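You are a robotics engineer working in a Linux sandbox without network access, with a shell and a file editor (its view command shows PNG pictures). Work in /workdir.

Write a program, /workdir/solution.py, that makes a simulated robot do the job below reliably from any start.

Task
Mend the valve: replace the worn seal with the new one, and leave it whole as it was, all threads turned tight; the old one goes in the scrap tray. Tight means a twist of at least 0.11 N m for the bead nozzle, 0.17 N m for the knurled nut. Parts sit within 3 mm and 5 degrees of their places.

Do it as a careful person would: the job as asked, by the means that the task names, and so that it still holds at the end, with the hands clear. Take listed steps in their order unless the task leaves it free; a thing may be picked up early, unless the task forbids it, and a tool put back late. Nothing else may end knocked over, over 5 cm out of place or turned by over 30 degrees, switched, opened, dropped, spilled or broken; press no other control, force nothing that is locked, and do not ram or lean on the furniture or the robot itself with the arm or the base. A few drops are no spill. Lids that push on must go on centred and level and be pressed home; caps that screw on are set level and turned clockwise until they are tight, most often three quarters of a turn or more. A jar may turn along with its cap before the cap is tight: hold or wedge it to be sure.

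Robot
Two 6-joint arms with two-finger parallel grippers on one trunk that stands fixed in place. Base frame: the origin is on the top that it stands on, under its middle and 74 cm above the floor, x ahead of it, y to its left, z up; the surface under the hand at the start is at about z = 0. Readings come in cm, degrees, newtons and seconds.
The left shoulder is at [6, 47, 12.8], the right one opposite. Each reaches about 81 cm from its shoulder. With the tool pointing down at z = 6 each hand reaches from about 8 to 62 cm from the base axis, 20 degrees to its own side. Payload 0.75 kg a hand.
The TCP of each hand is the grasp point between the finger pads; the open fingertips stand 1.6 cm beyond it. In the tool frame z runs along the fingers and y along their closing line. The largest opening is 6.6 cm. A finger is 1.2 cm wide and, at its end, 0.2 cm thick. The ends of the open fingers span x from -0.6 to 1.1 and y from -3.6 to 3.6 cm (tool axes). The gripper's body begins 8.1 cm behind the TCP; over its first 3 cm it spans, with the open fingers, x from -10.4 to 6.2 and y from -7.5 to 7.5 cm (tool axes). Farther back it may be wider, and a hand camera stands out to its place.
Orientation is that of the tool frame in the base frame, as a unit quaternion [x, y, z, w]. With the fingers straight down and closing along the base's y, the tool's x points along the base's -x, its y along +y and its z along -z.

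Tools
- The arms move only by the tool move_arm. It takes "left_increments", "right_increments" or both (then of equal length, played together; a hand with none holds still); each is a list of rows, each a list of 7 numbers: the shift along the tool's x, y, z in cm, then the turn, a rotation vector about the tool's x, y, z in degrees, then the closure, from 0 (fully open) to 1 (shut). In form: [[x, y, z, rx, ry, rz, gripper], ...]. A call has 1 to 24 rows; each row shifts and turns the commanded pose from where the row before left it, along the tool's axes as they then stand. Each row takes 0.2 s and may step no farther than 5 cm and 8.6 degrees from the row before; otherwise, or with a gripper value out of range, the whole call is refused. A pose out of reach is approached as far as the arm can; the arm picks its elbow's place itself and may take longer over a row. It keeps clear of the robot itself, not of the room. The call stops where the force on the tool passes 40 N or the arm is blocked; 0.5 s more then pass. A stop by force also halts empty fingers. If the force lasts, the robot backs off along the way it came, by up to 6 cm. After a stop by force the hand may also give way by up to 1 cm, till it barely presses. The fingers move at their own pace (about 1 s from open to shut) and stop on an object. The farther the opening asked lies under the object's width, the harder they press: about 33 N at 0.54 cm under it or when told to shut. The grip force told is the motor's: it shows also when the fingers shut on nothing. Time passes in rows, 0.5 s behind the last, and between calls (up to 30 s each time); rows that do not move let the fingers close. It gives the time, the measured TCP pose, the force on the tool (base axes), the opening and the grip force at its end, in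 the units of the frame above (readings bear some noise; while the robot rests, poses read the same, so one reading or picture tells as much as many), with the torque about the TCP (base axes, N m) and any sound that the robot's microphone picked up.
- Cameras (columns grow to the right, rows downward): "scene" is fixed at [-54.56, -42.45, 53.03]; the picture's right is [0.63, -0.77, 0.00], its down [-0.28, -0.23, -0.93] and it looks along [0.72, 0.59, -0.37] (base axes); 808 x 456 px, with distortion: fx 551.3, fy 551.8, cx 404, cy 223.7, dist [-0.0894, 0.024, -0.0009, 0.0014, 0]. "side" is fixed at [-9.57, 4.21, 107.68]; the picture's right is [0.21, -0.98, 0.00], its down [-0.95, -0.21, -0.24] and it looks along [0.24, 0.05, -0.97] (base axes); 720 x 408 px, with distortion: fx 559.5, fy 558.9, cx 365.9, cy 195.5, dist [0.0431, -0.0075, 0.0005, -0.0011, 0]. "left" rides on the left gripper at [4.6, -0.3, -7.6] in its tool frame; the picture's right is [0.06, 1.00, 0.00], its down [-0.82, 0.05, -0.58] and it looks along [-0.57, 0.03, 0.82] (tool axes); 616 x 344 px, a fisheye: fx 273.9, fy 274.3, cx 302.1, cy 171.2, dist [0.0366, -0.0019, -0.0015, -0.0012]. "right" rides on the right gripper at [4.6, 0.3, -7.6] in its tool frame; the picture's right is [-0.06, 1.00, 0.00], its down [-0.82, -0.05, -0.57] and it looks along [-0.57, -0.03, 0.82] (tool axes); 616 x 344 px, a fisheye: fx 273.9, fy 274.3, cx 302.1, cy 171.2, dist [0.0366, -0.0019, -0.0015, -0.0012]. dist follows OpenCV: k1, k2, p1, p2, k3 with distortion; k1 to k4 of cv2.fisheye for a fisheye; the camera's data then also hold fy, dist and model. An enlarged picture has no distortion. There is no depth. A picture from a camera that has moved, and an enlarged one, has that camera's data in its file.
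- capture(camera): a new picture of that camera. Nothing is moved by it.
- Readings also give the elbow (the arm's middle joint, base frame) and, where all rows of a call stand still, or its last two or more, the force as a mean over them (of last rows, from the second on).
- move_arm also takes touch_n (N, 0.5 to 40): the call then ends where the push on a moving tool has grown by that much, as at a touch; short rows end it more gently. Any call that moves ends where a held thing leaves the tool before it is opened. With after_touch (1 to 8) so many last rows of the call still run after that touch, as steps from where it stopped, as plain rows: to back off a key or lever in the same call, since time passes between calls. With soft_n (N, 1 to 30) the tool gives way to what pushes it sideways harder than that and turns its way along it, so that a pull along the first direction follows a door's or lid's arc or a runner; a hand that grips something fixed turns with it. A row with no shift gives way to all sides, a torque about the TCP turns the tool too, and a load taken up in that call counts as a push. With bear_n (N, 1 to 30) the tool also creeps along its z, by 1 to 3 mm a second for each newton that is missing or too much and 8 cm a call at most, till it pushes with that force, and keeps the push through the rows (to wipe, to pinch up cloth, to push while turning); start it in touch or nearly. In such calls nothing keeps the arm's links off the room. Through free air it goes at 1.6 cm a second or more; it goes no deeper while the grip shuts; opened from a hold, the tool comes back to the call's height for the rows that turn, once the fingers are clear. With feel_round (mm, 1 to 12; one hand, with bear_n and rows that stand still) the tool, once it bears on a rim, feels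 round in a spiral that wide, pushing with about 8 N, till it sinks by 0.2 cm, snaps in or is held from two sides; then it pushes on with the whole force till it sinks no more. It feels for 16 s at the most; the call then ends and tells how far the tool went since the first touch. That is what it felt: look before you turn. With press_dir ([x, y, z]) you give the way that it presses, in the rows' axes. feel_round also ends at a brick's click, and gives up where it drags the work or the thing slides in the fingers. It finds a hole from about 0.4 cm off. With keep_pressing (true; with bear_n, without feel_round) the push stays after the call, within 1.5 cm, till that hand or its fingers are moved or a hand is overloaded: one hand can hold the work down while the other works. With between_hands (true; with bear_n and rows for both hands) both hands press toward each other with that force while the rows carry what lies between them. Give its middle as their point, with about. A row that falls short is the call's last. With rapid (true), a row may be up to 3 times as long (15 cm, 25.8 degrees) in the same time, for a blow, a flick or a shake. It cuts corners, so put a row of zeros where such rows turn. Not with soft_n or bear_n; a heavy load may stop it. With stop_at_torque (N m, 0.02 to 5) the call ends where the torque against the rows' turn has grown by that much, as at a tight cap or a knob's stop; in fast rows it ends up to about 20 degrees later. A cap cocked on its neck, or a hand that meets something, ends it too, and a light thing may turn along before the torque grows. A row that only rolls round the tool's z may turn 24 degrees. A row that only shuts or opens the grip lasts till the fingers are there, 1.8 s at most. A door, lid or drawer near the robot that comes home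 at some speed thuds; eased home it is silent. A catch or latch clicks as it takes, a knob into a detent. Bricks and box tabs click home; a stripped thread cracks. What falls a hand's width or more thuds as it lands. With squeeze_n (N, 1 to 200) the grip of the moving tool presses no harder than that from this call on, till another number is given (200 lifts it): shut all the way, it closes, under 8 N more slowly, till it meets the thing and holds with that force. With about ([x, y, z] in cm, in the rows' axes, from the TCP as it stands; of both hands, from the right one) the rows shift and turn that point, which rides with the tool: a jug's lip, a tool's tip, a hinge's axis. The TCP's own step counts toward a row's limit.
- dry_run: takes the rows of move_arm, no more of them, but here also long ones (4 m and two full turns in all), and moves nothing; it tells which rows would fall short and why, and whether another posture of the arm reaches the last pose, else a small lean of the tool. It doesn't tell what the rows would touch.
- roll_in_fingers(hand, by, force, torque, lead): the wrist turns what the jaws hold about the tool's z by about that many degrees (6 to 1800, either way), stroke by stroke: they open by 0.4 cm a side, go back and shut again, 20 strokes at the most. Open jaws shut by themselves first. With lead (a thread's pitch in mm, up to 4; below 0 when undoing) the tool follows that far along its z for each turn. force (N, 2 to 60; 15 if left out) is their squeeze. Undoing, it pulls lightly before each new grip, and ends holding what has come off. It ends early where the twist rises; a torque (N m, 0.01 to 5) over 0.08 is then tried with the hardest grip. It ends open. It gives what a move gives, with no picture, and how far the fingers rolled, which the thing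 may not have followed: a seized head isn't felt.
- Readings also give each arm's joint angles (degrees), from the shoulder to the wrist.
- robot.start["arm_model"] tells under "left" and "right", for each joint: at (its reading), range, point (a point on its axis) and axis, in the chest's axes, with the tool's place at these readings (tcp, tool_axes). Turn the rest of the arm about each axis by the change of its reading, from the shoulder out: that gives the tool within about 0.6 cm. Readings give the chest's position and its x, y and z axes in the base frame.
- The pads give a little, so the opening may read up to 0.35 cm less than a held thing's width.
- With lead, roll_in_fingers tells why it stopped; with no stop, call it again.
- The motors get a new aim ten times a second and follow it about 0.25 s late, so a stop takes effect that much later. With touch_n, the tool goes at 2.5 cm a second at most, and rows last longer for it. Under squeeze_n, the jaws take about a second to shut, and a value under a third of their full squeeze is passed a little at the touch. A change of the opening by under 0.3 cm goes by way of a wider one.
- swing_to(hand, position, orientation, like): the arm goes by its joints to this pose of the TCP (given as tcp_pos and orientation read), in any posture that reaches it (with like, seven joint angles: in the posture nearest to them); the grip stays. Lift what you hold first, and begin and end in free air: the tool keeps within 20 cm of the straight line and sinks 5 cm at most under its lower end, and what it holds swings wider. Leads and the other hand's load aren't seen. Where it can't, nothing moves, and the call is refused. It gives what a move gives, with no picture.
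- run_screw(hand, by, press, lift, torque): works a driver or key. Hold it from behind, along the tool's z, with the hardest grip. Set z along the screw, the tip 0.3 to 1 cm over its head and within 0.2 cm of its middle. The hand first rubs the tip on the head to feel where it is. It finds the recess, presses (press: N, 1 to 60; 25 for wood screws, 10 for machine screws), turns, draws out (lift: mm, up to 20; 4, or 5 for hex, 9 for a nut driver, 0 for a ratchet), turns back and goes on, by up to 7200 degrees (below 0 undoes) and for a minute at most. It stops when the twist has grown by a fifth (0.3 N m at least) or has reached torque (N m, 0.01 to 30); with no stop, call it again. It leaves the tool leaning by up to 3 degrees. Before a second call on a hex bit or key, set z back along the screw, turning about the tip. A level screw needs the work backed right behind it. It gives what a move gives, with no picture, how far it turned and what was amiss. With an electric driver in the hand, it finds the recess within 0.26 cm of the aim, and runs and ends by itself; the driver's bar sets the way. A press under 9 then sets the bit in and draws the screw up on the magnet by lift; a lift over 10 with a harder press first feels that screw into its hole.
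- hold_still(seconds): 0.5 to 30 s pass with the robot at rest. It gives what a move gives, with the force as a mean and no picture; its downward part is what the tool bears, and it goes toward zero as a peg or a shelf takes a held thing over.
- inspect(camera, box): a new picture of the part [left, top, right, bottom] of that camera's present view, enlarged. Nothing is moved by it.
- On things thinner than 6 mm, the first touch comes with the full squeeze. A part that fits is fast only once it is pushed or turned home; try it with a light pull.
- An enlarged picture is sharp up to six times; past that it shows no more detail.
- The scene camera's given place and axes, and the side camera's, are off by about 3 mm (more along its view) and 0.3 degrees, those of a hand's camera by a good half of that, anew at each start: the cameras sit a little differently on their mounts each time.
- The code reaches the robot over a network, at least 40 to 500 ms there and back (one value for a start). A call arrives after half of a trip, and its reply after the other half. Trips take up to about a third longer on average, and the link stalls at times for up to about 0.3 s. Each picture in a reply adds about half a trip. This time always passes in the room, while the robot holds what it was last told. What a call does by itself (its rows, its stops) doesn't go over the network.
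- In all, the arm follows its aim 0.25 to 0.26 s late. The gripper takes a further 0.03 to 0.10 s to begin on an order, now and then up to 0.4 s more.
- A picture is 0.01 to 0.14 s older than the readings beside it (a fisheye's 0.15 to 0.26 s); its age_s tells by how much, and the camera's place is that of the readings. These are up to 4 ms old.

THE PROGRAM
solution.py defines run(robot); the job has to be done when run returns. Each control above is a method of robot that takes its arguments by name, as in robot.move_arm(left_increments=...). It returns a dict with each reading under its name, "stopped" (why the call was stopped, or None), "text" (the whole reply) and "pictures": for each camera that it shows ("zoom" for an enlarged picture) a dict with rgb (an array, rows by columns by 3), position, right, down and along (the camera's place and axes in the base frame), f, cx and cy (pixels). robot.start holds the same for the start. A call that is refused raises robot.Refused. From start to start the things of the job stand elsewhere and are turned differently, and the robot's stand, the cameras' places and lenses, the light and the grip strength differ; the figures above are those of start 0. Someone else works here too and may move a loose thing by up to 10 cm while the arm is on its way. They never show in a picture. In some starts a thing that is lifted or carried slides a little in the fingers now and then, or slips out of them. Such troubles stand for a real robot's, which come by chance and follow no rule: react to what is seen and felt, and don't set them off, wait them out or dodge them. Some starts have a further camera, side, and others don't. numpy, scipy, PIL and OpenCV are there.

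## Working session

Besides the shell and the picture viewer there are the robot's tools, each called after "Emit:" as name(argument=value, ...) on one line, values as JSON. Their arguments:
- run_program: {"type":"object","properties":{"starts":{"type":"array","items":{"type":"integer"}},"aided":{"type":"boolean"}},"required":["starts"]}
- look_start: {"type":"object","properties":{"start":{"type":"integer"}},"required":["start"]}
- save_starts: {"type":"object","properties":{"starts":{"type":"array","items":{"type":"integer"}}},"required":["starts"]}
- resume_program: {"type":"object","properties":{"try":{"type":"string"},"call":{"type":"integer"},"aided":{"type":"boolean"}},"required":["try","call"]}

Start 0 reads:
clock: 0.0
left_tcp_pos: [30.74, 17.51, 31.96]
left_orientation: [0.001, 1.0, 0.005, -0.004]
left_force: [0.0, -0.4, 0.2]
left_wrist_torque: [-0.02, -0.01, 0.0]
left_gripper_width: 6.6
left_grip_force: 0.0
left_joint angles: [50.0, 9.2, 0.0, 60.4, 0.0, 111.2, 49.9]
left_elbow: [12.8, 39.09, 41.8]
right_tcp_pos: [27.38, -9.23, 31.93]
right_orientation: [-0.002, 1.0, -0.007, -0.003]
right_force: [-0.1, -0.6, -0.7]
right_wrist_torque: [0.05, 0.03, 0.01]
right_gripper_width: 6.61
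right_grip_force: 0.0
right_joint angles: [60.5, 22.6, 0.0, 40.3, 0.0, 118.1, 60.2]
right_elbow: [14.56, -32.04, 37.96]
chest position: [-0.01, -0.01, 12.79]
chest axes: [[1.0, 0.0, 0.0], [0.0, 1.0, 0.0], [0.0, 0.0, 1.0]]
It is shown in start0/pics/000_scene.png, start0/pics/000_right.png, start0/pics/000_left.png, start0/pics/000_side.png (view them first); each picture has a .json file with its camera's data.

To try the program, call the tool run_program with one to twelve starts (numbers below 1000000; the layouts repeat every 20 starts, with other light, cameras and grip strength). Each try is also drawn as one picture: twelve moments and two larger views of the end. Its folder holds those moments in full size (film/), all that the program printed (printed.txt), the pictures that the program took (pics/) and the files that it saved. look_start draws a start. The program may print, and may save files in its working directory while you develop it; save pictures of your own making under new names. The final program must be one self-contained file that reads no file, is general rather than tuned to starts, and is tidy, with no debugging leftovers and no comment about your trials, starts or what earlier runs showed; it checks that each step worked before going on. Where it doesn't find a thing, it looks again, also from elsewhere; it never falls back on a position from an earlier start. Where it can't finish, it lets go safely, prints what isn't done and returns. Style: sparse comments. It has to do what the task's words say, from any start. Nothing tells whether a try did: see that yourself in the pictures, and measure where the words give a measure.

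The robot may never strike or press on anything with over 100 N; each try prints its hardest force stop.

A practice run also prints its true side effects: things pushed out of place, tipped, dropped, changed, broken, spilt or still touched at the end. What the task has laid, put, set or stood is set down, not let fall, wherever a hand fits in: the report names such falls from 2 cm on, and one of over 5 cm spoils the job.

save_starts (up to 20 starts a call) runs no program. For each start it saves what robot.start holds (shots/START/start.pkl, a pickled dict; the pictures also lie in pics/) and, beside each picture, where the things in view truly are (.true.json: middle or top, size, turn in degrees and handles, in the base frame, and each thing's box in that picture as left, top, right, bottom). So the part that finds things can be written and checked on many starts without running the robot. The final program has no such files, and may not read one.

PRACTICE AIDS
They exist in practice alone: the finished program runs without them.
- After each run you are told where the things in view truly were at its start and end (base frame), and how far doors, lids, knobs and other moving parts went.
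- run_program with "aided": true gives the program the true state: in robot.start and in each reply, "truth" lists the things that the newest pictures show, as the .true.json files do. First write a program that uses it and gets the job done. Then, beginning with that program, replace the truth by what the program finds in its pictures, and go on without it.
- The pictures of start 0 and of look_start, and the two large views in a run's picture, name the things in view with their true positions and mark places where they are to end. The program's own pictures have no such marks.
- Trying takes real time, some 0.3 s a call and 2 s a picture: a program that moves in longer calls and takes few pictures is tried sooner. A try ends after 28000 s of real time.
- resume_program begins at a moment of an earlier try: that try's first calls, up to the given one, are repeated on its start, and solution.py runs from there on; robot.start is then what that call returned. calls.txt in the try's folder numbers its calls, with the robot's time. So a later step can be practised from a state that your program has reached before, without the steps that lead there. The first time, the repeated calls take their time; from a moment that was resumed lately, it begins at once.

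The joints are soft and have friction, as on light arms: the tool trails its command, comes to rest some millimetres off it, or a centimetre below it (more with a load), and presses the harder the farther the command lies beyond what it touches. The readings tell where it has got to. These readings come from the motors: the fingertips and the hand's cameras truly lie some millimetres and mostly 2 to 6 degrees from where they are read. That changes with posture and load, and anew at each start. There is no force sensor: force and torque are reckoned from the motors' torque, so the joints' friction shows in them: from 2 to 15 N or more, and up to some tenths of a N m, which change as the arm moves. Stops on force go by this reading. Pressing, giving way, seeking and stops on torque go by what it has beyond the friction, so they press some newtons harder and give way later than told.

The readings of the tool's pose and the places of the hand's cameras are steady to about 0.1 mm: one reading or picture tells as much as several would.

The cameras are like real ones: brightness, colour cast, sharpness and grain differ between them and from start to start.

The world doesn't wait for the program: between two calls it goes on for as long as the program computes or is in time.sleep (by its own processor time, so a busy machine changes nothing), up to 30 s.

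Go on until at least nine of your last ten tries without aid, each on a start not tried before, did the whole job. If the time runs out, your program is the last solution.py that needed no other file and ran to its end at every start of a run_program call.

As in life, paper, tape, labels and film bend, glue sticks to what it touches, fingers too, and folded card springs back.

```bash
cd /workdir; ls -laR . | head -50; nproc; free -g; python3 -c "import cv2, numpy, scipy; print(cv2.__version__, numpy.__version__, scipy.__version__)"; for f in start0/pics/*.json; do echo $f; cat $f; echo; done
```

```text
.:
total 16
drwxr-xr-x  4 agent agent 4096 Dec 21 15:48 .
drwxr-xr-x 22 root  root  4096 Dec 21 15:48 ..
drwxr-xr-x  2 agent agent 4096 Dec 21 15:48 pics
drwxr-xr-x  3 agent agent 4096 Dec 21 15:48 start0

./pics:
total 8
drwxr-xr-x 2 agent agent 4096 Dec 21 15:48 .
drwxr-xr-x 4 agent agent 4096 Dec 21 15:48 ..

./start0:
total 12
drwxr-xr-x 3 agent agent 4096 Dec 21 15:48 .
drwxr-xr-x 4 agent agent 4096 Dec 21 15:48 ..
drwxr-xr-x 2 agent agent 4096 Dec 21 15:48 pics

./start0/pics:
total 1292
drwxr-xr-x 2 agent agent   4096 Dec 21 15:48 .
drwxr-xr-x 3 agent agent   4096 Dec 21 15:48 ..
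-rw-r--r-- 1 agent agent    272 Jan  1  1970 000_left.json
-rw-r--r-- 1 agent agent 257507 Jan  1  1970 000_left.png
-rw-r--r-- 1 agent agent    273 Jan  1  1970 000_right.json
-rw-r--r-- 1 agent agent 240425 Jan  1  1970 000_right.png
-rw-r--r-- 1 agent agent    273 Jan  1  1970 000_scene.json
-rw-r--r-- 1 agent agent 449802 Jan  1  1970 000_scene.png
-rw-r--r-- 1 agent agent    273 Jan  1  1970 000_side.json
-rw-r--r-- 1 agent agent 345128 Jan  1  1970 000_side.png
2
               total        used        free      shared  buff/cache   available
Mem:               3           0           3           0           0           3
Swap:              0           0           0
4.12.0 2.3.5 1.16.1
start0/pics/000_left.json
{"position": [26.16, 17.13, 39.58], "right": [-0.0582, 0.9983, 0.0125], "down": [0.8216, 0.0407, 0.5686], "along": [0.567, 0.0433, -0.8225], "f": 273.9, "cx": 302.1, "cy": 171.2, "fy": 274.3, "dist": [0.0366, -0.0019, -0.0015, -0.0012], "model": "fisheye", "age_s": 0.259}
start0/pics/000_right.json
{"position": [22.72, -8.92, 39.66], "right": [0.0555, 0.9984, -0.0137], "down": [0.821, -0.0378, 0.5697], "along": [0.5682, -0.043, -0.8218], "f": 273.9, "cx": 302.1, "cy": 171.2, "fy": 274.3, "dist": [0.0366, -0.0019, -0.0015, -0.0012], "model": "fisheye", "age_s": 0.163}
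start0/pics/000_scene.json
{"position": [-54.56, -42.45, 53.03], "right": [0.6343, -0.7731, 0.0], "down": [-0.284, -0.233, -0.9301], "along": [0.7191, 0.5899, -0.3673], "f": 551.3, "cx": 404.0, "cy": 223.7, "fy": 551.8, "dist": [-0.0894, 0.024, -0.0009, 0.0014, 0], "model": "radial", "age_s": 0.034}
start0/pics/000_side.json
{"position": [-9.57, 4.21, 107.68], "right": [0.2135, -0.977, 0.0], "down": [-0.9478, -0.2071, -0.2425], "along": [0.2369, 0.0518, -0.9702], "f": 559.5, "cx": 365.9, "cy": 195.5, "fy": 558.9, "dist": [0.0431, -0.0075, 0.0005, -0.0011, 0], "model": "radial", "age_s": 0.027}
```

View /workdir/start0/pics/000_scene.png

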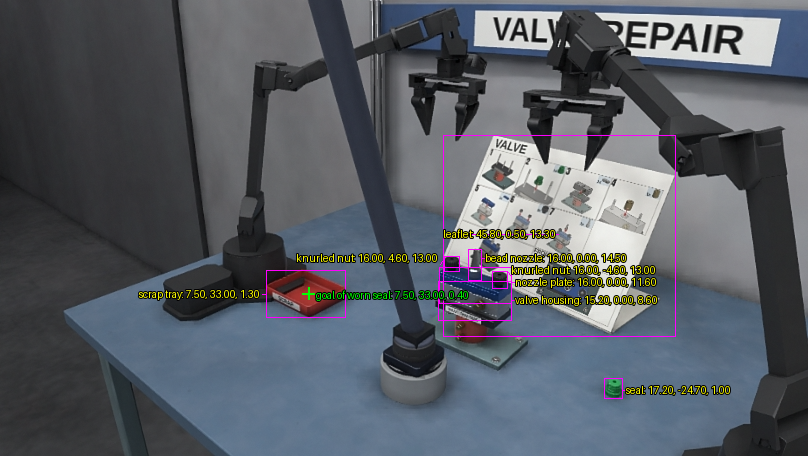

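View /workdir/start0/pics/000_right.png

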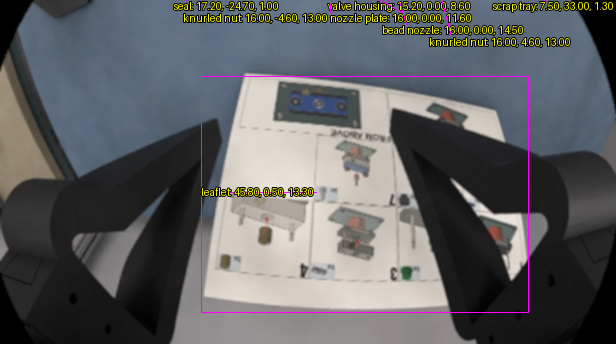

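View /workdir/start0/pics/000_left.png

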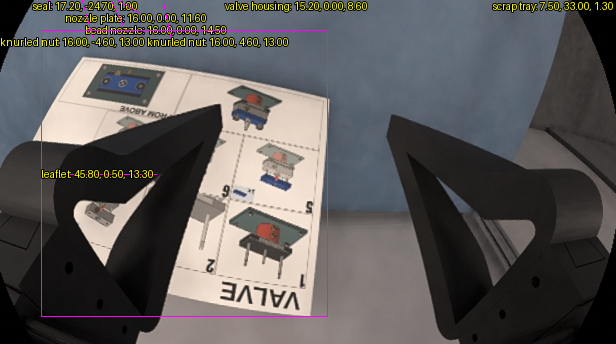

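View /workdir/start0/pics/000_side.png

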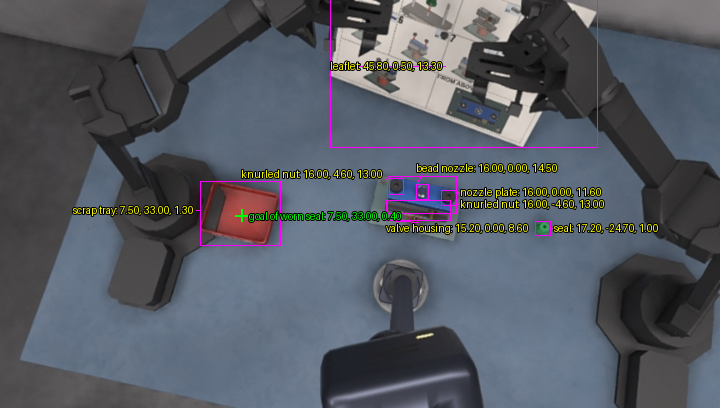

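Emit:
save_starts(starts=[0,1,2,3,4,5,6,7,8,9,10,11,12,13,14,15,16,17,18,19])

```text
shots/0: start.pkl, pics/000_scene.true.json, pics/000_right.true.json, pics/000_left.true.json, pics/000_side.true.json
shots/1: start.pkl, pics/000_scene.true.json, pics/000_right.true.json, pics/000_left.true.json, pics/000_side.true.json
shots/2: start.pkl, pics/000_scene.true.json, pics/000_right.true.json, pics/000_left.true.json, pics/000_side.true.json
shots/3: start.pkl, pics/000_scene.true.json, pics/000_right.true.json, pics/000_left.true.json, pics/000_side.true.json
shots/4: start.pkl, pics/000_scene.true.json, pics/000_right.true.json, pics/000_left.true.json, pics/000_side.true.json
shots/5: start.pkl, pics/000_scene.true.json, pics/000_right.true.json, pics/000_left.true.json, pics/000_side.true.json
shots/6: start.pkl, pics/000_scene.true.json, pics/000_right.true.json, pics/000_left.true.json, pics/000_side.true.json
shots/7: start.pkl, pics/000_scene.true.json, pics/000_right.true.json, pics/000_left.true.json, pics/000_side.true.json
shots/8: start.pkl, pics/000_scene.true.json, pics/000_right.true.json, pics/000_left.true.json, pics/000_side.true.json
shots/9: start.pkl, pics/000_scene.true.json, pics/000_right.true.json, pics/000_left.true.json, pics/000_side.true.json
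shots/10: start.pkl, pics/000_scene.true.json, pics/000_right.true.json, pics/000_left.true.json, pics/000_side.true.json
shots/11: start.pkl, pics/000_scene.true.json, pics/000_right.true.json, pics/000_left.true.json, pics/000_side.true.json
shots/12: start.pkl, pics/000_scene.true.json, pics/000_right.true.json, pics/000_left.true.json, pics/000_side.true.json
shots/13: start.pkl, pics/000_scene.true.json, pics/000_right.true.json, pics/000_left.true.json, pics/000_side.true.json
shots/14: start.pkl, pics/000_scene.true.json, pics/000_right.true.json, pics/000_left.true.json, pics/000_side.true.json
shots/15: start.pkl, pics/000_scene.true.json, pics/000_right.true.json, pics/000_left.true.json, pics/000_side.true.json
shots/16: start.pkl, pics/000_scene.true.json, pics/000_right.true.json, pics/000_left.true.json, pics/000_side.true.json
shots/17: start.pkl, pics/000_scene.true.json, pics/000_right.true.json, pics/000_left.true.json, pics/000_side.true.json
shots/18: start.pkl, pics/000_scene.true.json, pics/000_right.true.json, pics/000_left.true.json, pics/000_side.true.json
shots/19: start.pkl, pics/000_scene.true.json, pics/000_right.true.json, pics/000_left.true.json, pics/000_side.true.json
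```

```bash
cd /workdir; ls -R shots | head -40; cat shots/0/pics/*scene*.true.json; python3 -c "
import pickle
d=pickle.load(open('shots/0/start.pkl','rb'))
for k,v in d.items():
    if k!='pictures': print(k,':',v)
for k,v in d['pictures'].items(): print(k,{a:(b if a!='rgb' else b.shape) for a,b in v.items()})
"
```

```text
shots:
0
1
10
11
12
13
14
15
16
17
18
19
2
3
4
5
6
7
8
9

shots/0:
pics
start.pkl

shots/0/pics:
000_left.json
000_left.png
000_left.true.json
000_right.json
000_right.png
000_right.true.json
000_scene.json
000_scene.png
000_scene.true.json
000_side.json
000_side.png
000_side.true.json

{"time_s": 0.0, "things": [{"name": "seal", "centre": [17.2, -24.7, 1.0], "size": [2.6, 2.6, 2.0], "yaw": -110.0, "tilt": 0, "foot_top_z": [0.0, 2.0], "box": [604, 378, 622, 398]}, {"name": "valve housing", "centre": [15.2, 0.0, 8.6], "size": [11.6, 5.6, 3.2], "yaw": -90.0, "tilt": 0, "foot_top_z": [7.0, 10.2], "box": [438, 281, 511, 320]}, {"name": "nozzle plate", "centre": [16.0, 0.0, 11.6], "size": [11.6, 4.0, 2.7], "yaw": -90.0, "tilt": 0, "foot_top_z": [10.2, 12.9], "box": [439, 267, 511, 303]}, {"name": "bead nozzle", "centre": [16.0, 0.0, 14.5], "size": [2.1, 2.1, 5.0], "yaw": -90.0, "tilt": 0, "foot_top_z": [12.0, 17.0], "box": [468, 249, 481, 280]}, {"name": "knurled nut", "centre": [16.0, 4.6, 13.0], "size": [2.5, 2.5, 2.0], "yaw": -90.0, "tilt": 0, "foot_top_z": [12.0, 14.0], "box": [444, 256, 459, 271]}, {"name": "knurled nut", "centre": [16.0, -4.6, 13.0], "size": [2.5, 2.5, 2.0], "yaw": -90.0, "tilt": 0, "foot_top_z": [12.0, 14.0], "box": [492, 271, 507, 288]}, {"name": "scrap tray", "top": [7.5, 33.0, 0.4], "size": [12.2, 9.2], "yaw": -90.0}, {"name": "leaflet", "centre": [45.8, 0.5, 13.3], "size": [42.0, 19.3, 26.5], "yaw": -100.0, "tilt": 0, "foot_top_z":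 [0.0, 26.5], "box": [443, 135, 675, 336]}, {"name": "scrap tray", "centre": [7.5, 33.0, 1.3], "size": [13.0, 10.0, 2.5], "yaw": -90.0, "tilt": 0, "foot_top_z": [0.0, 2.5], "box": [266, 270, 345, 317]}]}stopped : None
text : clock: 0.0
left_tcp_pos: [30.74, 17.51, 31.96]
left_orientation: [0.001, 1.0, 0.005, -0.004]
left_force: [0.0, -0.4, 0.2]
left_wrist_torque: [-0.02, -0.01, 0.0]
left_gripper_width: 6.6
left_grip_force: 0.0
left_joint angles: [50.0, 9.2, 0.0, 60.4, 0.0, 111.2, 49.9]
left_elbow: [12.8, 39.09, 41.8]
right_tcp_pos: [27.38, -9.23, 31.93]
right_orientation: [-0.002, 1.0, -0.007, -0.003]
right_force: [-0.1, -0.6, -0.7]
right_wrist_torque: [0.05, 0.03, 0.01]
right_gripper_width: 6.61
right_grip_force: 0.0
right_joint angles: [60.5, 22.6, 0.0, 40.3, 0.0, 118.1, 60.2]
right_elbow: [14.56, -32.04, 37.96]
chest position: [-0.01, -0.01, 12.79]
chest axes: [[1.0, 0.0, 0.0], [0.0, 1.0, 0.0], [0.0, 0.0, 1.0]]
clock : 0.0
left_tcp_pos : [30.74, 17.51, 31.96]
left_orientation : [0.001, 1.0, 0.005, -0.004]
left_force : [0.0, -0.4, 0.2]
left_wrist_torque : [-0.02, -0.01, 0.0]
left_gripper_width : 6.6
left_grip_force : 0.0
left_joint angles : [50.0, 9.2, 0.0, 60.4, 0.0, 111.2, 49.9]
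left_elbow : [12.8, 39.09, 41.8]
right_tcp_pos : [27.38, -9.23, 31.93]
right_orientation : [-0.002, 1.0, -0.007, -0.003]
right_force : [-0.1, -0.6, -0.7]
right_wrist_torque : [0.05, 0.03, 0.01]
right_gripper_width : 6.61
right_grip_force : 0.0
right_joint angles : [60.5, 22.6, 0.0, 40.3, 0.0, 118.1, 60.2]
right_elbow : [14.56, -32.04, 37.96]
chest position : [-0.01, -0.01, 12.79]
chest axes : [[1.0, 0.0, 0.0], [0.0, 1.0, 0.0], [0.0, 0.0, 1.0]]
arm_model : {'left': {'at': [50.02, 9.18, 0.0, 60.42, 0.0, 111.22, 49.86], 'range': [[-175.0, 175.0], [-104.0, 70.0], [0.0, 0.0], [2.0, 178.0], [-175.0, 175.0], [-105.0, 126.0], [-175.0, 175.0]], 'point': [[6.0, 47.0, -4.8], [6.0, 47.0, 0.0], [6.0, 47.0, 0.0], [12.85, 38.83, 28.67], [24.9, 24.46, 35.64], [30.92, 17.28, 39.13], [30.82, 17.4, 28.65]], 'axis': [[0.0, 0.0, -1.0], [0.7663, 0.6425, 0.0], [0.0, 0.0, 0.0], [0.7663, 0.6425, 0.0], [-0.6022, 0.7182, -0.3486], [0.7663, 0.6425, 0.0], [0.0092, -0.011, 0.9999]], 'slides': [False, False, False, False, False, False, False], 'tcp': [30.74, 17.5, 19.15], 'tool_axes': [[-1.0, 0.0021, 0.0084], [0.0021, 0.9999, 0.011], [-0.0084, 0.011, -0.9999]]}, 'right': {'at': [60.5, 22.61, 0.0, 40.28, -0.01, 118.07, 60.25], 'range': [[-175.0, 175.0], [-104.0, 70.0], [0.0, 0.0], [2.0, 178.0], [-175.0, 175.0], [-105.0, 126.0], [-175.0, 175.0]], 'point': [[6.0, -47.0, -4.8], [6.0, -47.0, 0.0], [6.0, -47.0, 0.0], [14.39, -32.18, 25.41], [23.15, -16.69, 34.53], [27.53, -8.94, 39.09], [27.45, -9.09, 28.61]], 'axis': [[0.0, 0.0, 1.0], [-0.8704, 0.4924, 0.0], [0.0, 0.0, 0.0], [-0.8704, 0.4924, 0.0], [0.4383, 0.7747, 0.4558], [-0.8703, 0.4925, -0.0002], [-0.008, -0.0145, -0.9999]], 'slides': [False, False, False, False, False, False, False], 'tcp': [27.38, -9.23, 19.11], 'tool_axes': [[-1.0, -0.0035, 0.0073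], [-0.0036, 0.9999, -0.0145], [-0.0072, -0.0145, -0.9999]]}}
scene {'position': array([-54.56, -42.45,  53.03]), 'right': array([ 0.6343, -0.7731,  0.    ]), 'down': array([-0.284 , -0.233 , -0.9301]), 'along': array([ 0.7191,  0.5899, -0.3673]), 'f': 551.3, 'cx': 404.0, 'cy': 223.7, 'fy': 551.8, 'dist': array([-0.0894,  0.024 , -0.0009,  0.0014,  0.    ]), 'model': 'radial', 'age_s': 0.034, 'rgb': (456, 808, 3)}
right {'position': array([22.72, -8.92, 39.66]), 'right': array([ 0.0555,  0.9984, -0.0137]), 'down': array([ 0.821 , -0.0378,  0.5697]), 'along': array([ 0.5682, -0.043 , -0.8218]), 'f': 273.9, 'cx': 302.1, 'cy': 171.2, 'fy': 274.3, 'dist': array([ 0.0366, -0.0019, -0.0015, -0.0012]), 'model': 'fisheye', 'age_s': 0.163, 'rgb': (344, 616, 3)}
left {'position': array([26.16, 17.13, 39.58]), 'right': array([-0.0582,  0.9983,  0.0125]), 'down': array([0.8216, 0.0407, 0.5686]), 'along': array([ 0.567 ,  0.0433, -0.8225]), 'f': 273.9, 'cx': 302.1, 'cy': 171.2, 'fy': 274.3, 'dist': array([ 0.0366, -0.0019, -0.0015, -0.0012]), 'model': 'fisheye', 'age_s': 0.259, 'rgb': (344, 616, 3)}
side {'position': array([ -9.57,   4.21, 107.68]), 'right': array([ 0.2135, -0.977 ,  0.    ]), 'down': array([-0.9478, -0.2071, -0.2425]), 'along': array([ 0.2369,  0.0518, -0.9702]), 'f': 559.5, 'cx': 365.9, 'cy': 195.5, 'fy': 558.9, 'dist': array([ 0.0431, -0.0075,  0.0005, -0.0011,  0.    ]), 'model': 'radial', 'age_s': 0.027, 'rgb': (408, 720, 3)}
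```

```bash
cd /workdir; cat > tools_list.py <<'E'
import json,glob,pickle
for s in range(20):
    d=pickle.load(open(f'shots/{s}/start.pkl','rb'))
    T={}
    for c in ['scene','side','left','right']:
        try: t=json.load(open(f'shots/{s}/pics/000_{c}.true.json'))
        except: continue
        for th in t['things']:
            if 'centre' in th: T[(th['name'],tuple(th['centre']))]=(th['size'],th['yaw'])
    print(s,list(d['pictures']),d['left_tcp_pos'],d['right_tcp_pos'],d['chest position'],d['arm_model']['left']['point'][0],d['arm_model']['right']['point'][0], 'scene',d['pictures']['scene']['position'],'side',d['pictures']['side']['position'])
    for k,v in T.items(): print('    ',k,v)
E
python3 tools_list.py
```

```text
0 ['scene', 'right', 'left', 'side'] [30.74, 17.51, 31.96] [27.38, -9.23, 31.93] [-0.01, -0.01, 12.79] [6.0, 47.0, -4.8] [6.0, -47.0, -4.8] scene [-54.56 -42.45  53.03] side [ -9.57   4.21 107.68]
     ('seal', (17.2, -24.7, 1.0)) ([2.6, 2.6, 2.0], -110.0)
     ('valve housing', (15.2, 0.0, 8.6)) ([11.6, 5.6, 3.2], -90.0)
     ('nozzle plate', (16.0, 0.0, 11.6)) ([11.6, 4.0, 2.7], -90.0)
     ('bead nozzle', (16.0, 0.0, 14.5)) ([2.1, 2.1, 5.0], -90.0)
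     ('knurled nut', (16.0, 4.6, 13.0)) ([2.5, 2.5, 2.0], -90.0)
     ('knurled nut', (16.0, -4.6, 13.0)) ([2.5, 2.5, 2.0], -90.0)
     ('leaflet', (45.8, 0.5, 13.3)) ([42.0, 19.3, 26.5], -100.0)
     ('scrap tray', (7.5, 33.0, 1.3)) ([13.0, 10.0, 2.5], -90.0)
1 ['scene', 'right', 'left', 'side'] [30.07, 47.07, 32.49] [34.29, -35.99, 32.09] [-0.0, 0.01, 12.8] [6.0, 47.0, -4.8] [6.0, -47.0, -4.8] scene [ -11.82 -107.95   64.56] side [-10.86  -6.65 106.9 ]
     ('seal', (22.7, -23.5, 1.0)) ([2.6, 2.6, 2.0], 150.0)
     ('valve housing', (25.2, -10.0, 8.6)) ([11.6, 5.6, 3.2], -90.0)
     ('nozzle plate', (26.0, -10.0, 11.6)) ([11.6, 4.0, 2.7], -90.0)
     ('bead nozzle', (26.0, -10.0, 14.5)) ([2.1, 2.1, 5.0], -90.0)
     ('knurled nut', (26.0, -5.4, 13.0)) ([2.5, 2.5, 2.0], -90.0)
     ('knurled nut', (26.0, -14.6, 13.0)) ([2.5, 2.5, 2.0], -90.0)
     ('leaflet', (51.0, -7.8, 13.3)) ([42.0, 19.3, 26.5], -74.0)
     ('scrap tray', (17.5, 23.0, 1.3)) ([13.0, 10.0, 2.5], -90.0)
2 ['scene', 'right', 'left', 'side'] [26.1, 12.42, 31.9] [30.07, -46.93, 32.51] [-0.01, 0.0, 12.79] [6.0, 47.0, -4.8] [6.0, -47.0, -4.8] scene [-60.26  41.61  45.09] side [  5.2  -18.26 115.4 ]
     ('seal', (16.6, -5.9, 1.0)) ([2.6, 2.6, 2.0], 158.0)
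     ('valve housing', (25.2, 0.0, 8.6)) ([11.6, 5.6, 3.2], -90.0)
     ('nozzle plate', (26.0, 0.0, 11.6)) ([11.6, 4.0, 2.7], -90.0)
     ('bead nozzle', (26.0, 0.0, 14.5)) ([2.1, 2.1, 5.0], -90.0)
     ('knurled nut', (26.0, 4.6, 13.0)) ([2.5, 2.5, 2.0], -90.0)
     ('knurled nut', (26.0, -4.6, 13.0)) ([2.5, 2.5, 2.0], -90.0)
     ('leaflet', (51.2, 3.7, 13.3)) ([42.0, 19.3, 26.5], -74.0)
     ('scrap tray', (17.5, 33.0, 1.3)) ([13.0, 10.0, 2.5], -90.0)
3 ['scene', 'right', 'left', 'side'] [30.08, 46.97, 34.33] [28.46, -20.95, 34.58] [-0.01, 0.01, 12.81] [6.0, 47.0, -4.8] [6.0, -47.0, -4.8] scene [-44.75 -47.36  48.72] side [  1.92  -0.69 112.18]
     ('seal', (15.9, -26.7, 1.0)) ([2.6, 2.6, 2.0], 97.0)
     ('valve housing', (30.2, -10.0, 8.6)) ([11.6, 5.6, 3.2], -90.0)
     ('nozzle plate', (31.0, -10.0, 11.6)) ([11.6, 4.0, 2.7], -90.0)
     ('bead nozzle', (31.0, -10.0, 14.5)) ([2.1, 2.1, 5.0], -90.0)
     ('knurled nut', (31.0, -5.4, 13.0)) ([2.5, 2.5, 2.0], -90.0)
     ('knurled nut', (31.0, -14.6, 13.0)) ([2.5, 2.5, 2.0], -90.0)
     ('scrap tray', (22.5, 23.0, 1.3)) ([13.0, 10.0, 2.5], -90.0)
4 ['scene', 'right', 'left', 'side'] [28.6, 20.87, 32.0] [30.06, -46.92, 32.49] [0.01, 0.0, 12.79] [6.0, 47.0, -4.8] [6.0, -47.0, -4.8] scene [ 17.13 -94.06  49.27] side [-15.77  -0.61 112.37]
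     ('seal', (32.2, -15.2, 1.0)) ([2.6, 2.6, 2.0], 131.0)
     ('valve housing', (25.2, 5.0, 8.6)) ([11.6, 5.6, 3.2], -90.0)
     ('nozzle plate', (26.0, 5.0, 11.6)) ([11.6, 4.0, 2.7], -90.0)
     ('bead nozzle', (26.0, 5.0, 14.5)) ([2.1, 2.1, 5.0], -90.0)
     ('knurled nut', (26.0, 9.6, 13.0)) ([2.5, 2.5, 2.0], -90.0)
     ('knurled nut', (26.0, 0.4, 13.0)) ([2.5, 2.5, 2.0], -90.0)
     ('scrap tray', (17.5, 38.0, 1.3)) ([13.0, 10.0, 2.5], -90.0)
     ('leaflet', (55.5, -2.3, 13.3)) ([42.0, 19.3, 26.5], -78.0)
5 ['scene', 'right', 'left', 'side'] [30.06, 47.03, 32.49] [28.53, -20.89, 31.99] [-0.01, 0.01, 12.8] [6.0, 47.0, -4.8] [6.0, -47.0, -4.8] scene [ 14.26 -88.18  57.09] side [ 18.19   9.11 121.97]
     ('seal', (27.0, -24.7, 1.0)) ([2.6, 2.6, 2.0], 143.0)
     ('valve housing', (30.2, -10.0, 8.6)) ([11.6, 5.6, 3.2], -90.0)
     ('nozzle plate', (31.0, -10.0, 11.6)) ([11.6, 4.0, 2.7], -90.0)
     ('bead nozzle', (31.0, -10.0, 14.5)) ([2.1, 2.1, 5.0], -90.0)
     ('knurled nut', (31.0, -5.4, 13.0)) ([2.5, 2.5, 2.0], -90.0)
     ('knurled nut', (31.0, -14.6, 13.0)) ([2.5, 2.5, 2.0], -90.0)
     ('leaflet', (59.7, -23.1, 13.3)) ([42.0, 19.3, 26.5], -87.0)
     ('scrap tray', (22.5, 23.0, 1.3)) ([13.0, 10.0, 2.5], -90.0)
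6 ['scene', 'right', 'left', 'side'] [27.73, 22.04, 32.0] [30.06, -46.96, 32.51] [0.01, 0.01, 12.79] [6.0, 47.0, -4.8] [6.0, -47.0, -4.8] scene [-82.24 -82.84  49.5 ] side [-18.27  -6.2  113.08]
     ('seal', (17.8, 7.3, 1.0)) ([2.6, 2.6, 2.0], 51.0)
     ('valve housing', (30.2, 5.0, 8.6)) ([11.6, 5.6, 3.2], -90.0)
     ('nozzle plate', (31.0, 5.0, 11.6)) ([11.6, 4.0, 2.7], -90.0)
     ('bead nozzle', (31.0, 5.0, 14.5)) ([2.1, 2.1, 5.0], -90.0)
     ('knurled nut', (31.0, 9.6, 13.0)) ([2.5, 2.5, 2.0], -90.0)
     ('knurled nut', (31.0, 0.4, 13.0)) ([2.5, 2.5, 2.0], -90.0)
     ('leaflet', (52.3, 16.4, 13.3)) ([42.0, 19.3, 26.5], -96.0)
     ('scrap tray', (22.5, 38.0, 1.3)) ([13.0, 10.0, 2.5], -90.0)
7 ['scene', 'right', 'left', 'side'] [30.07, 46.98, 32.53] [29.95, -18.7, 32.02] [0.01, 0.03, 12.81] [6.0, 47.0, -4.8] [6.0, -47.0, -4.8] scene [-88.47 -51.93  43.46] side [  2.05  -0.44 111.01]
     ('seal', (21.9, -29.1, 1.0)) ([2.6, 2.6, 2.0], -120.0)
     ('valve housing', (25.2, -5.0, 8.6)) ([11.6, 5.6, 3.2], -90.0)
     ('nozzle plate', (26.0, -5.0, 11.6)) ([11.6, 4.0, 2.7], -90.0)
     ('bead nozzle', (26.0, -5.0, 14.5)) ([2.1, 2.1, 5.0], -90.0)
     ('knurled nut', (26.0, -0.4, 13.0)) ([2.5, 2.5, 2.0], -90.0)
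     ('knurled nut', (26.0, -9.6, 13.0)) ([2.5, 2.5, 2.0], -90.0)
     ('leaflet', (49.7, -6.6, 13.3)) ([42.0, 19.3, 26.5], -106.0)
     ('scrap tray', (17.5, 28.0, 1.3)) ([13.0, 10.0, 2.5], -90.0)
8 ['scene', 'right', 'left', 'side'] [30.59, 28.56, 32.09] [30.07, -46.96, 32.54] [-0.01, 0.01, 12.81] [6.0, 47.0, -4.8] [6.0, -47.0, -4.8] scene [15.64 88.68 57.44] side [ -0.73   0.81 117.86]
     ('seal', (32.9, -1.3, 1.0)) ([2.6, 2.6, 2.0], 82.0)
     ('valve housing', (25.2, 5.0, 8.6)) ([11.6, 5.6, 3.2], -90.0)
     ('nozzle plate', (26.0, 5.0, 11.6)) ([11.6, 4.0, 2.7], -90.0)
     ('bead nozzle', (26.0, 5.0, 14.5)) ([2.1, 2.1, 5.0], -90.0)
     ('knurled nut', (26.0, 9.6, 13.0)) ([2.5, 2.5, 2.0], -90.0)
     ('knurled nut', (26.0, 0.4, 13.0)) ([2.5, 2.5, 2.0], -90.0)
     ('scrap tray', (17.5, 38.0, 1.3)) ([13.0, 10.0, 2.5], -90.0)
     ('leaflet', (51.7, 9.2, 13.3)) ([42.0, 19.3, 26.5], -101.0)
9 ['scene', 'right', 'left', 'side'] [30.05, 46.98, 32.53] [28.52, -20.85, 32.08] [-0.02, -0.0, 12.8] [6.0, 47.0, -4.8] [6.0, -47.0, -4.8] scene [-47.1  -48.87  45.01] side [ 10.91  18.3  112.09]
     ('seal', (22.3, -23.8, 1.0)) ([2.6, 2.6, 2.0], 19.0)
     ('valve housing', (25.2, -5.0, 8.6)) ([11.6, 5.6, 3.2], -90.0)
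     ('nozzle plate', (26.0, -5.0, 11.6)) ([11.6, 4.0, 2.7], -90.0)
     ('bead nozzle', (26.0, -5.0, 14.5)) ([2.1, 2.1, 5.0], -90.0)
     ('knurled nut', (26.0, -0.4, 13.0)) ([2.5, 2.5, 2.0], -90.0)
     ('knurled nut', (26.0, -9.6, 13.0)) ([2.5, 2.5, 2.0], -90.0)
     ('leaflet', (46.2, -10.1, 13.3)) ([42.0, 19.3, 26.5], -97.0)
     ('scrap tray', (17.5, 28.0, 1.3)) ([13.0, 10.0, 2.5], -90.0)
10 ['scene', 'right', 'left', 'side'] [27.14, 9.78, 31.91] [26.5, -11.39, 31.99] [0.0, -0.0, 12.78] [6.0, 47.0, -4.8] [6.0, -47.0, -4.8] scene [ 15.78 -76.74  58.68] side [ -3.22  12.71 112.39]
     ('seal', (12.2, -14.3, 1.0)) ([2.6, 2.6, 2.0], -102.0)
     ('valve housing', (35.2, -5.0, 8.6)) ([11.6, 5.6, 3.2], -90.0)
     ('nozzle plate', (36.0, -5.0, 11.6)) ([11.6, 4.0, 2.7], -90.0)
     ('bead nozzle', (36.0, -5.0, 14.5)) ([2.1, 2.1, 5.0], -90.0)
     ('knurled nut', (36.0, -0.4, 13.0)) ([2.5, 2.5, 2.0], -90.0)
     ('knurled nut', (36.0, -9.6, 13.0)) ([2.5, 2.5, 2.0], -90.0)
     ('scrap tray', (27.5, 28.0, 1.3)) ([13.0, 10.0, 2.5], -90.0)
11 ['scene', 'right', 'left', 'side'] [25.74, 13.14, 32.0] [27.47, -9.0, 31.94] [0.01, -0.01, 12.77] [6.0, 47.0, -4.8] [6.0, -47.0, -4.8] scene [-28.61 -67.76  46.28] side [ -4.1   -6.5  109.87]
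     ('seal', (24.7, -16.5, 1.0)) ([2.6, 2.6, 2.0], -149.0)
     ('valve housing', (25.2, 0.0, 8.6)) ([11.6, 5.6, 3.2], -90.0)
     ('nozzle plate', (26.0, 0.0, 11.6)) ([11.6, 4.0, 2.7], -90.0)
     ('bead nozzle', (26.0, 0.0, 14.5)) ([2.1, 2.1, 5.0], -90.0)
     ('knurled nut', (26.0, 4.6, 13.0)) ([2.5, 2.5, 2.0], -90.0)
     ('knurled nut', (26.0, -4.6, 13.0)) ([2.5, 2.5, 2.0], -90.0)
     ('leaflet', (51.1, -12.5, 13.3)) ([42.0, 19.3, 26.5], -92.0)
     ('scrap tray', (17.5, 33.0, 1.3)) ([13.0, 10.0, 2.5], -90.0)
12 ['scene', 'right', 'left', 'side'] [30.06, 47.01, 32.52] [29.73, -19.04, 32.08] [-0.02, -0.01, 12.8] [6.0, 47.0, -4.8] [6.0, -47.0, -4.8] scene [  2.41 -79.67  48.6 ] side [ 16.43   7.07 116.77]
     ('seal', (30.8, -28.7, 1.0)) ([2.6, 2.6, 2.0], -166.0)
     ('valve housing', (35.2, -10.0, 8.6)) ([11.6, 5.6, 3.2], -90.0)
     ('nozzle plate', (36.0, -10.0, 11.6)) ([11.6, 4.0, 2.7], -90.0)
     ('bead nozzle', (36.0, -10.0, 14.5)) ([2.1, 2.1, 5.0], -90.0)
     ('knurled nut', (36.0, -5.4, 13.0)) ([2.5, 2.5, 2.0], -90.0)
     ('knurled nut', (36.0, -14.6, 13.0)) ([2.5, 2.5, 2.0], -90.0)
     ('scrap tray', (27.5, 23.0, 1.3)) ([13.0, 10.0, 2.5], -90.0)
     ('leaflet', (63.7, -13.3, 13.3)) ([42.0, 19.3, 26.5], -81.0)
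13 ['scene', 'right', 'left', 'side'] [27.01, 10.17, 31.97] [29.77, -19.0, 32.06] [-0.01, 0.0, 12.81] [6.0, 47.0, -4.8] [6.0, -47.0, -4.8] scene [-78.31 -57.06  50.03] side [ -8.77  10.22 101.54]
     ('seal', (15.2, -18.8, 1.0)) ([2.6, 2.6, 2.0], 122.0)
     ('valve housing', (25.2, -5.0, 8.6)) ([11.6, 5.6, 3.2], -90.0)
     ('nozzle plate', (26.0, -5.0, 11.6)) ([11.6, 4.0, 2.7], -90.0)
     ('bead nozzle', (26.0, -5.0, 14.5)) ([2.1, 2.1, 5.0], -90.0)
     ('knurled nut', (26.0, -0.4, 13.0)) ([2.5, 2.5, 2.0], -90.0)
     ('knurled nut', (26.0, -9.6, 13.0)) ([2.5, 2.5, 2.0], -90.0)
     ('leaflet', (49.4, -3.8, 13.3)) ([42.0, 19.3, 26.5], -99.0)
     ('scrap tray', (17.5, 28.0, 1.3)) ([13.0, 10.0, 2.5], -90.0)
14 ['scene', 'right', 'left', 'side'] [30.05, 47.02, 32.47] [30.06, -18.5, 32.03] [-0.01, -0.02, 12.8] [6.0, 47.0, -4.8] [6.0, -47.0, -4.8] scene [-54.9  -26.57  54.97] side [ -5.85   3.19 106.14]
     ('seal', (14.7, -18.6, 1.0)) ([2.6, 2.6, 2.0], -119.0)
     ('valve housing', (20.2, -5.0, 8.6)) ([11.6, 5.6, 3.2], -90.0)
     ('nozzle plate', (21.0, -5.0, 11.6)) ([11.6, 4.0, 2.7], -90.0)
     ('bead nozzle', (21.0, -5.0, 14.5)) ([2.1, 2.1, 5.0], -90.0)
     ('knurled nut', (21.0, -0.4, 13.0)) ([2.5, 2.5, 2.0], -90.0)
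     ('knurled nut', (21.0, -9.6, 13.0)) ([2.5, 2.5, 2.0], -90.0)
     ('leaflet', (44.1, -7.9, 13.3)) ([42.0, 19.3, 26.5], -109.0)
     ('scrap tray', (12.5, 28.0, 1.3)) ([13.0, 10.0, 2.5], -90.0)
15 ['scene', 'right', 'left', 'side'] [29.62, 19.36, 32.03] [30.05, -46.98, 32.47] [0.0, -0.01, 12.8] [6.0, 47.0, -4.8] [6.0, -47.0, -4.8] scene [-12.48 -17.12 112.87] side [ 39.44  19.09 112.87]
     ('seal', (13.6, -0.4, 1.0)) ([2.6, 2.6, 2.0], -177.0)
     ('valve housing', (30.2, 0.0, 8.6)) ([11.6, 5.6, 3.2], -90.0)
     ('nozzle plate', (31.0, 0.0, 11.6)) ([11.6, 4.0, 2.7], -90.0)
     ('bead nozzle', (31.0, 0.0, 14.5)) ([2.1, 2.1, 5.0], -90.0)
     ('knurled nut', (31.0, 4.6, 13.0)) ([2.5, 2.5, 2.0], -90.0)
     ('knurled nut', (31.0, -4.6, 13.0)) ([2.5, 2.5, 2.0], -90.0)
     ('scrap tray', (22.5, 33.0, 1.3)) ([13.0, 10.0, 2.5], -90.0)
     ('leaflet', (55.5, 2.9, 13.3)) ([42.0, 19.3, 26.5], -90.0)
16 ['scene', 'right', 'left', 'side'] [30.06, 47.05, 32.48] [29.95, -18.76, 32.04] [0.01, -0.0, 12.8] [6.0, 47.0, -4.8] [6.0, -47.0, -4.8] scene [-35.91 -58.76  50.75] side [ -9.4   14.71 108.9 ]
     ('seal', (23.1, -26.2, 1.0)) ([2.6, 2.6, 2.0], -109.0)
     ('valve housing', (25.2, -5.0, 8.6)) ([11.6, 5.6, 3.2], -90.0)
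     ('nozzle plate', (26.0, -5.0, 11.6)) ([11.6, 4.0, 2.7], -90.0)
     ('bead nozzle', (26.0, -5.0, 14.5)) ([2.1, 2.1, 5.0], -90.0)
     ('knurled nut', (26.0, -0.4, 13.0)) ([2.5, 2.5, 2.0], -90.0)
     ('knurled nut', (26.0, -9.6, 13.0)) ([2.5, 2.5, 2.0], -90.0)
     ('leaflet', (44.9, -0.8, 13.3)) ([42.0, 19.3, 26.5], -91.0)
     ('scrap tray', (17.5, 28.0, 1.3)) ([13.0, 10.0, 2.5], -90.0)
17 ['scene', 'right', 'left', 'side'] [30.06, 47.03, 32.5] [27.32, -22.48, 32.07] [-0.01, 0.01, 12.82] [6.0, 47.0, -4.8] [6.0, -47.0, -4.8] scene [-38.97 -67.04  45.15] side [-14.13 -10.66 150.54]
     ('seal', (19.0, -17.8, 1.0)) ([2.6, 2.6, 2.0], -67.0)
     ('valve housing', (30.2, -10.0, 8.6)) ([11.6, 5.6, 3.2], -90.0)
     ('nozzle plate', (31.0, -10.0, 11.6)) ([11.6, 4.0, 2.7], -90.0)
     ('bead nozzle', (31.0, -10.0, 14.5)) ([2.1, 2.1, 5.0], -90.0)
     ('knurled nut', (31.0, -5.4, 13.0)) ([2.5, 2.5, 2.0], -90.0)
     ('knurled nut', (31.0, -14.6, 13.0)) ([2.5, 2.5, 2.0], -90.0)
     ('scrap tray', (22.5, 23.0, 1.3)) ([13.0, 10.0, 2.5], -90.0)
     ('leaflet', (61.0, -19.0, 13.3)) ([42.0, 19.3, 26.5], -88.0)
18 ['scene', 'right', 'left', 'side'] [30.05, 46.96, 32.45] [28.21, -21.35, 32.08] [0.01, 0.01, 12.81] [6.0, 47.0, -4.8] [6.0, -47.0, -4.8] scene [ 17.6  -82.82  59.96] side [-25.09   4.83 151.31]
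     ('seal', (6.7, -19.3, 1.0)) ([2.6, 2.6, 2.0], 68.0)
     ('valve housing', (30.2, -10.0, 8.6)) ([11.6, 5.6, 3.2], -90.0)
     ('nozzle plate', (31.0, -10.0, 11.6)) ([11.6, 4.0, 2.7], -90.0)
     ('bead nozzle', (31.0, -10.0, 14.5)) ([2.1, 2.1, 5.0], -90.0)
     ('knurled nut', (31.0, -5.4, 13.0)) ([2.5, 2.5, 2.0], -90.0)
     ('knurled nut', (31.0, -14.6, 13.0)) ([2.5, 2.5, 2.0], -90.0)
     ('leaflet', (60.2, -10.6, 13.3)) ([42.0, 19.3, 26.5], -79.0)
     ('scrap tray', (22.5, 23.0, 1.3)) ([13.0, 10.0, 2.5], -90.0)
19 ['scene', 'right', 'left', 'side'] [27.45, 8.93, 31.94] [25.69, -13.08, 32.03] [-0.0, -0.0, 12.79] [6.0, 47.0, -4.8] [6.0, -47.0, -4.8] scene [-42.52 -49.    50.12] side [  1.58  36.77 102.33]
     ('seal', (11.8, -9.8, 1.0)) ([2.6, 2.6, 2.0], -106.0)
     ('valve housing', (25.2, -5.0, 8.6)) ([11.6, 5.6, 3.2], -90.0)
     ('nozzle plate', (26.0, -5.0, 11.6)) ([11.6, 4.0, 2.7], -90.0)
     ('bead nozzle', (26.0, -5.0, 14.5)) ([2.1, 2.1, 5.0], -90.0)
     ('knurled nut', (26.0, -0.4, 13.0)) ([2.5, 2.5, 2.0], -90.0)
     ('knurled nut', (26.0, -9.6, 13.0)) ([2.5, 2.5, 2.0], -90.0)
     ('leaflet', (49.5, -4.8, 13.3)) ([42.0, 19.3, 26.5], -98.0)
     ('scrap tray', (17.5, 28.0, 1.3)) ([13.0, 10.0, 2.5], -90.0)
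```

```bash
cd /workdir; mkdir -p v; python3 -c "
import cv2,numpy as np
for c in ['scene','side']:
  for part in range(2):
    ims=[cv2.resize(cv2.imread(f'shots/{s}/pics/000_{c}.png'),(640,361)) for s in range(part*10,part*10+10)]
    ims+= [np.zeros_like(ims[0])]*2
    for i,im in enumerate(ims): cv2.putText(im,str(part*10+i),(5,25),0,0.9,(0,255,255),2)
    cv2.imwrite(f'v/all_{c}{part}.png',np.vstack([np.hstack(ims[r*3:r*3+3]) for r in range(4)]))
"
```

```text
(no output)
```

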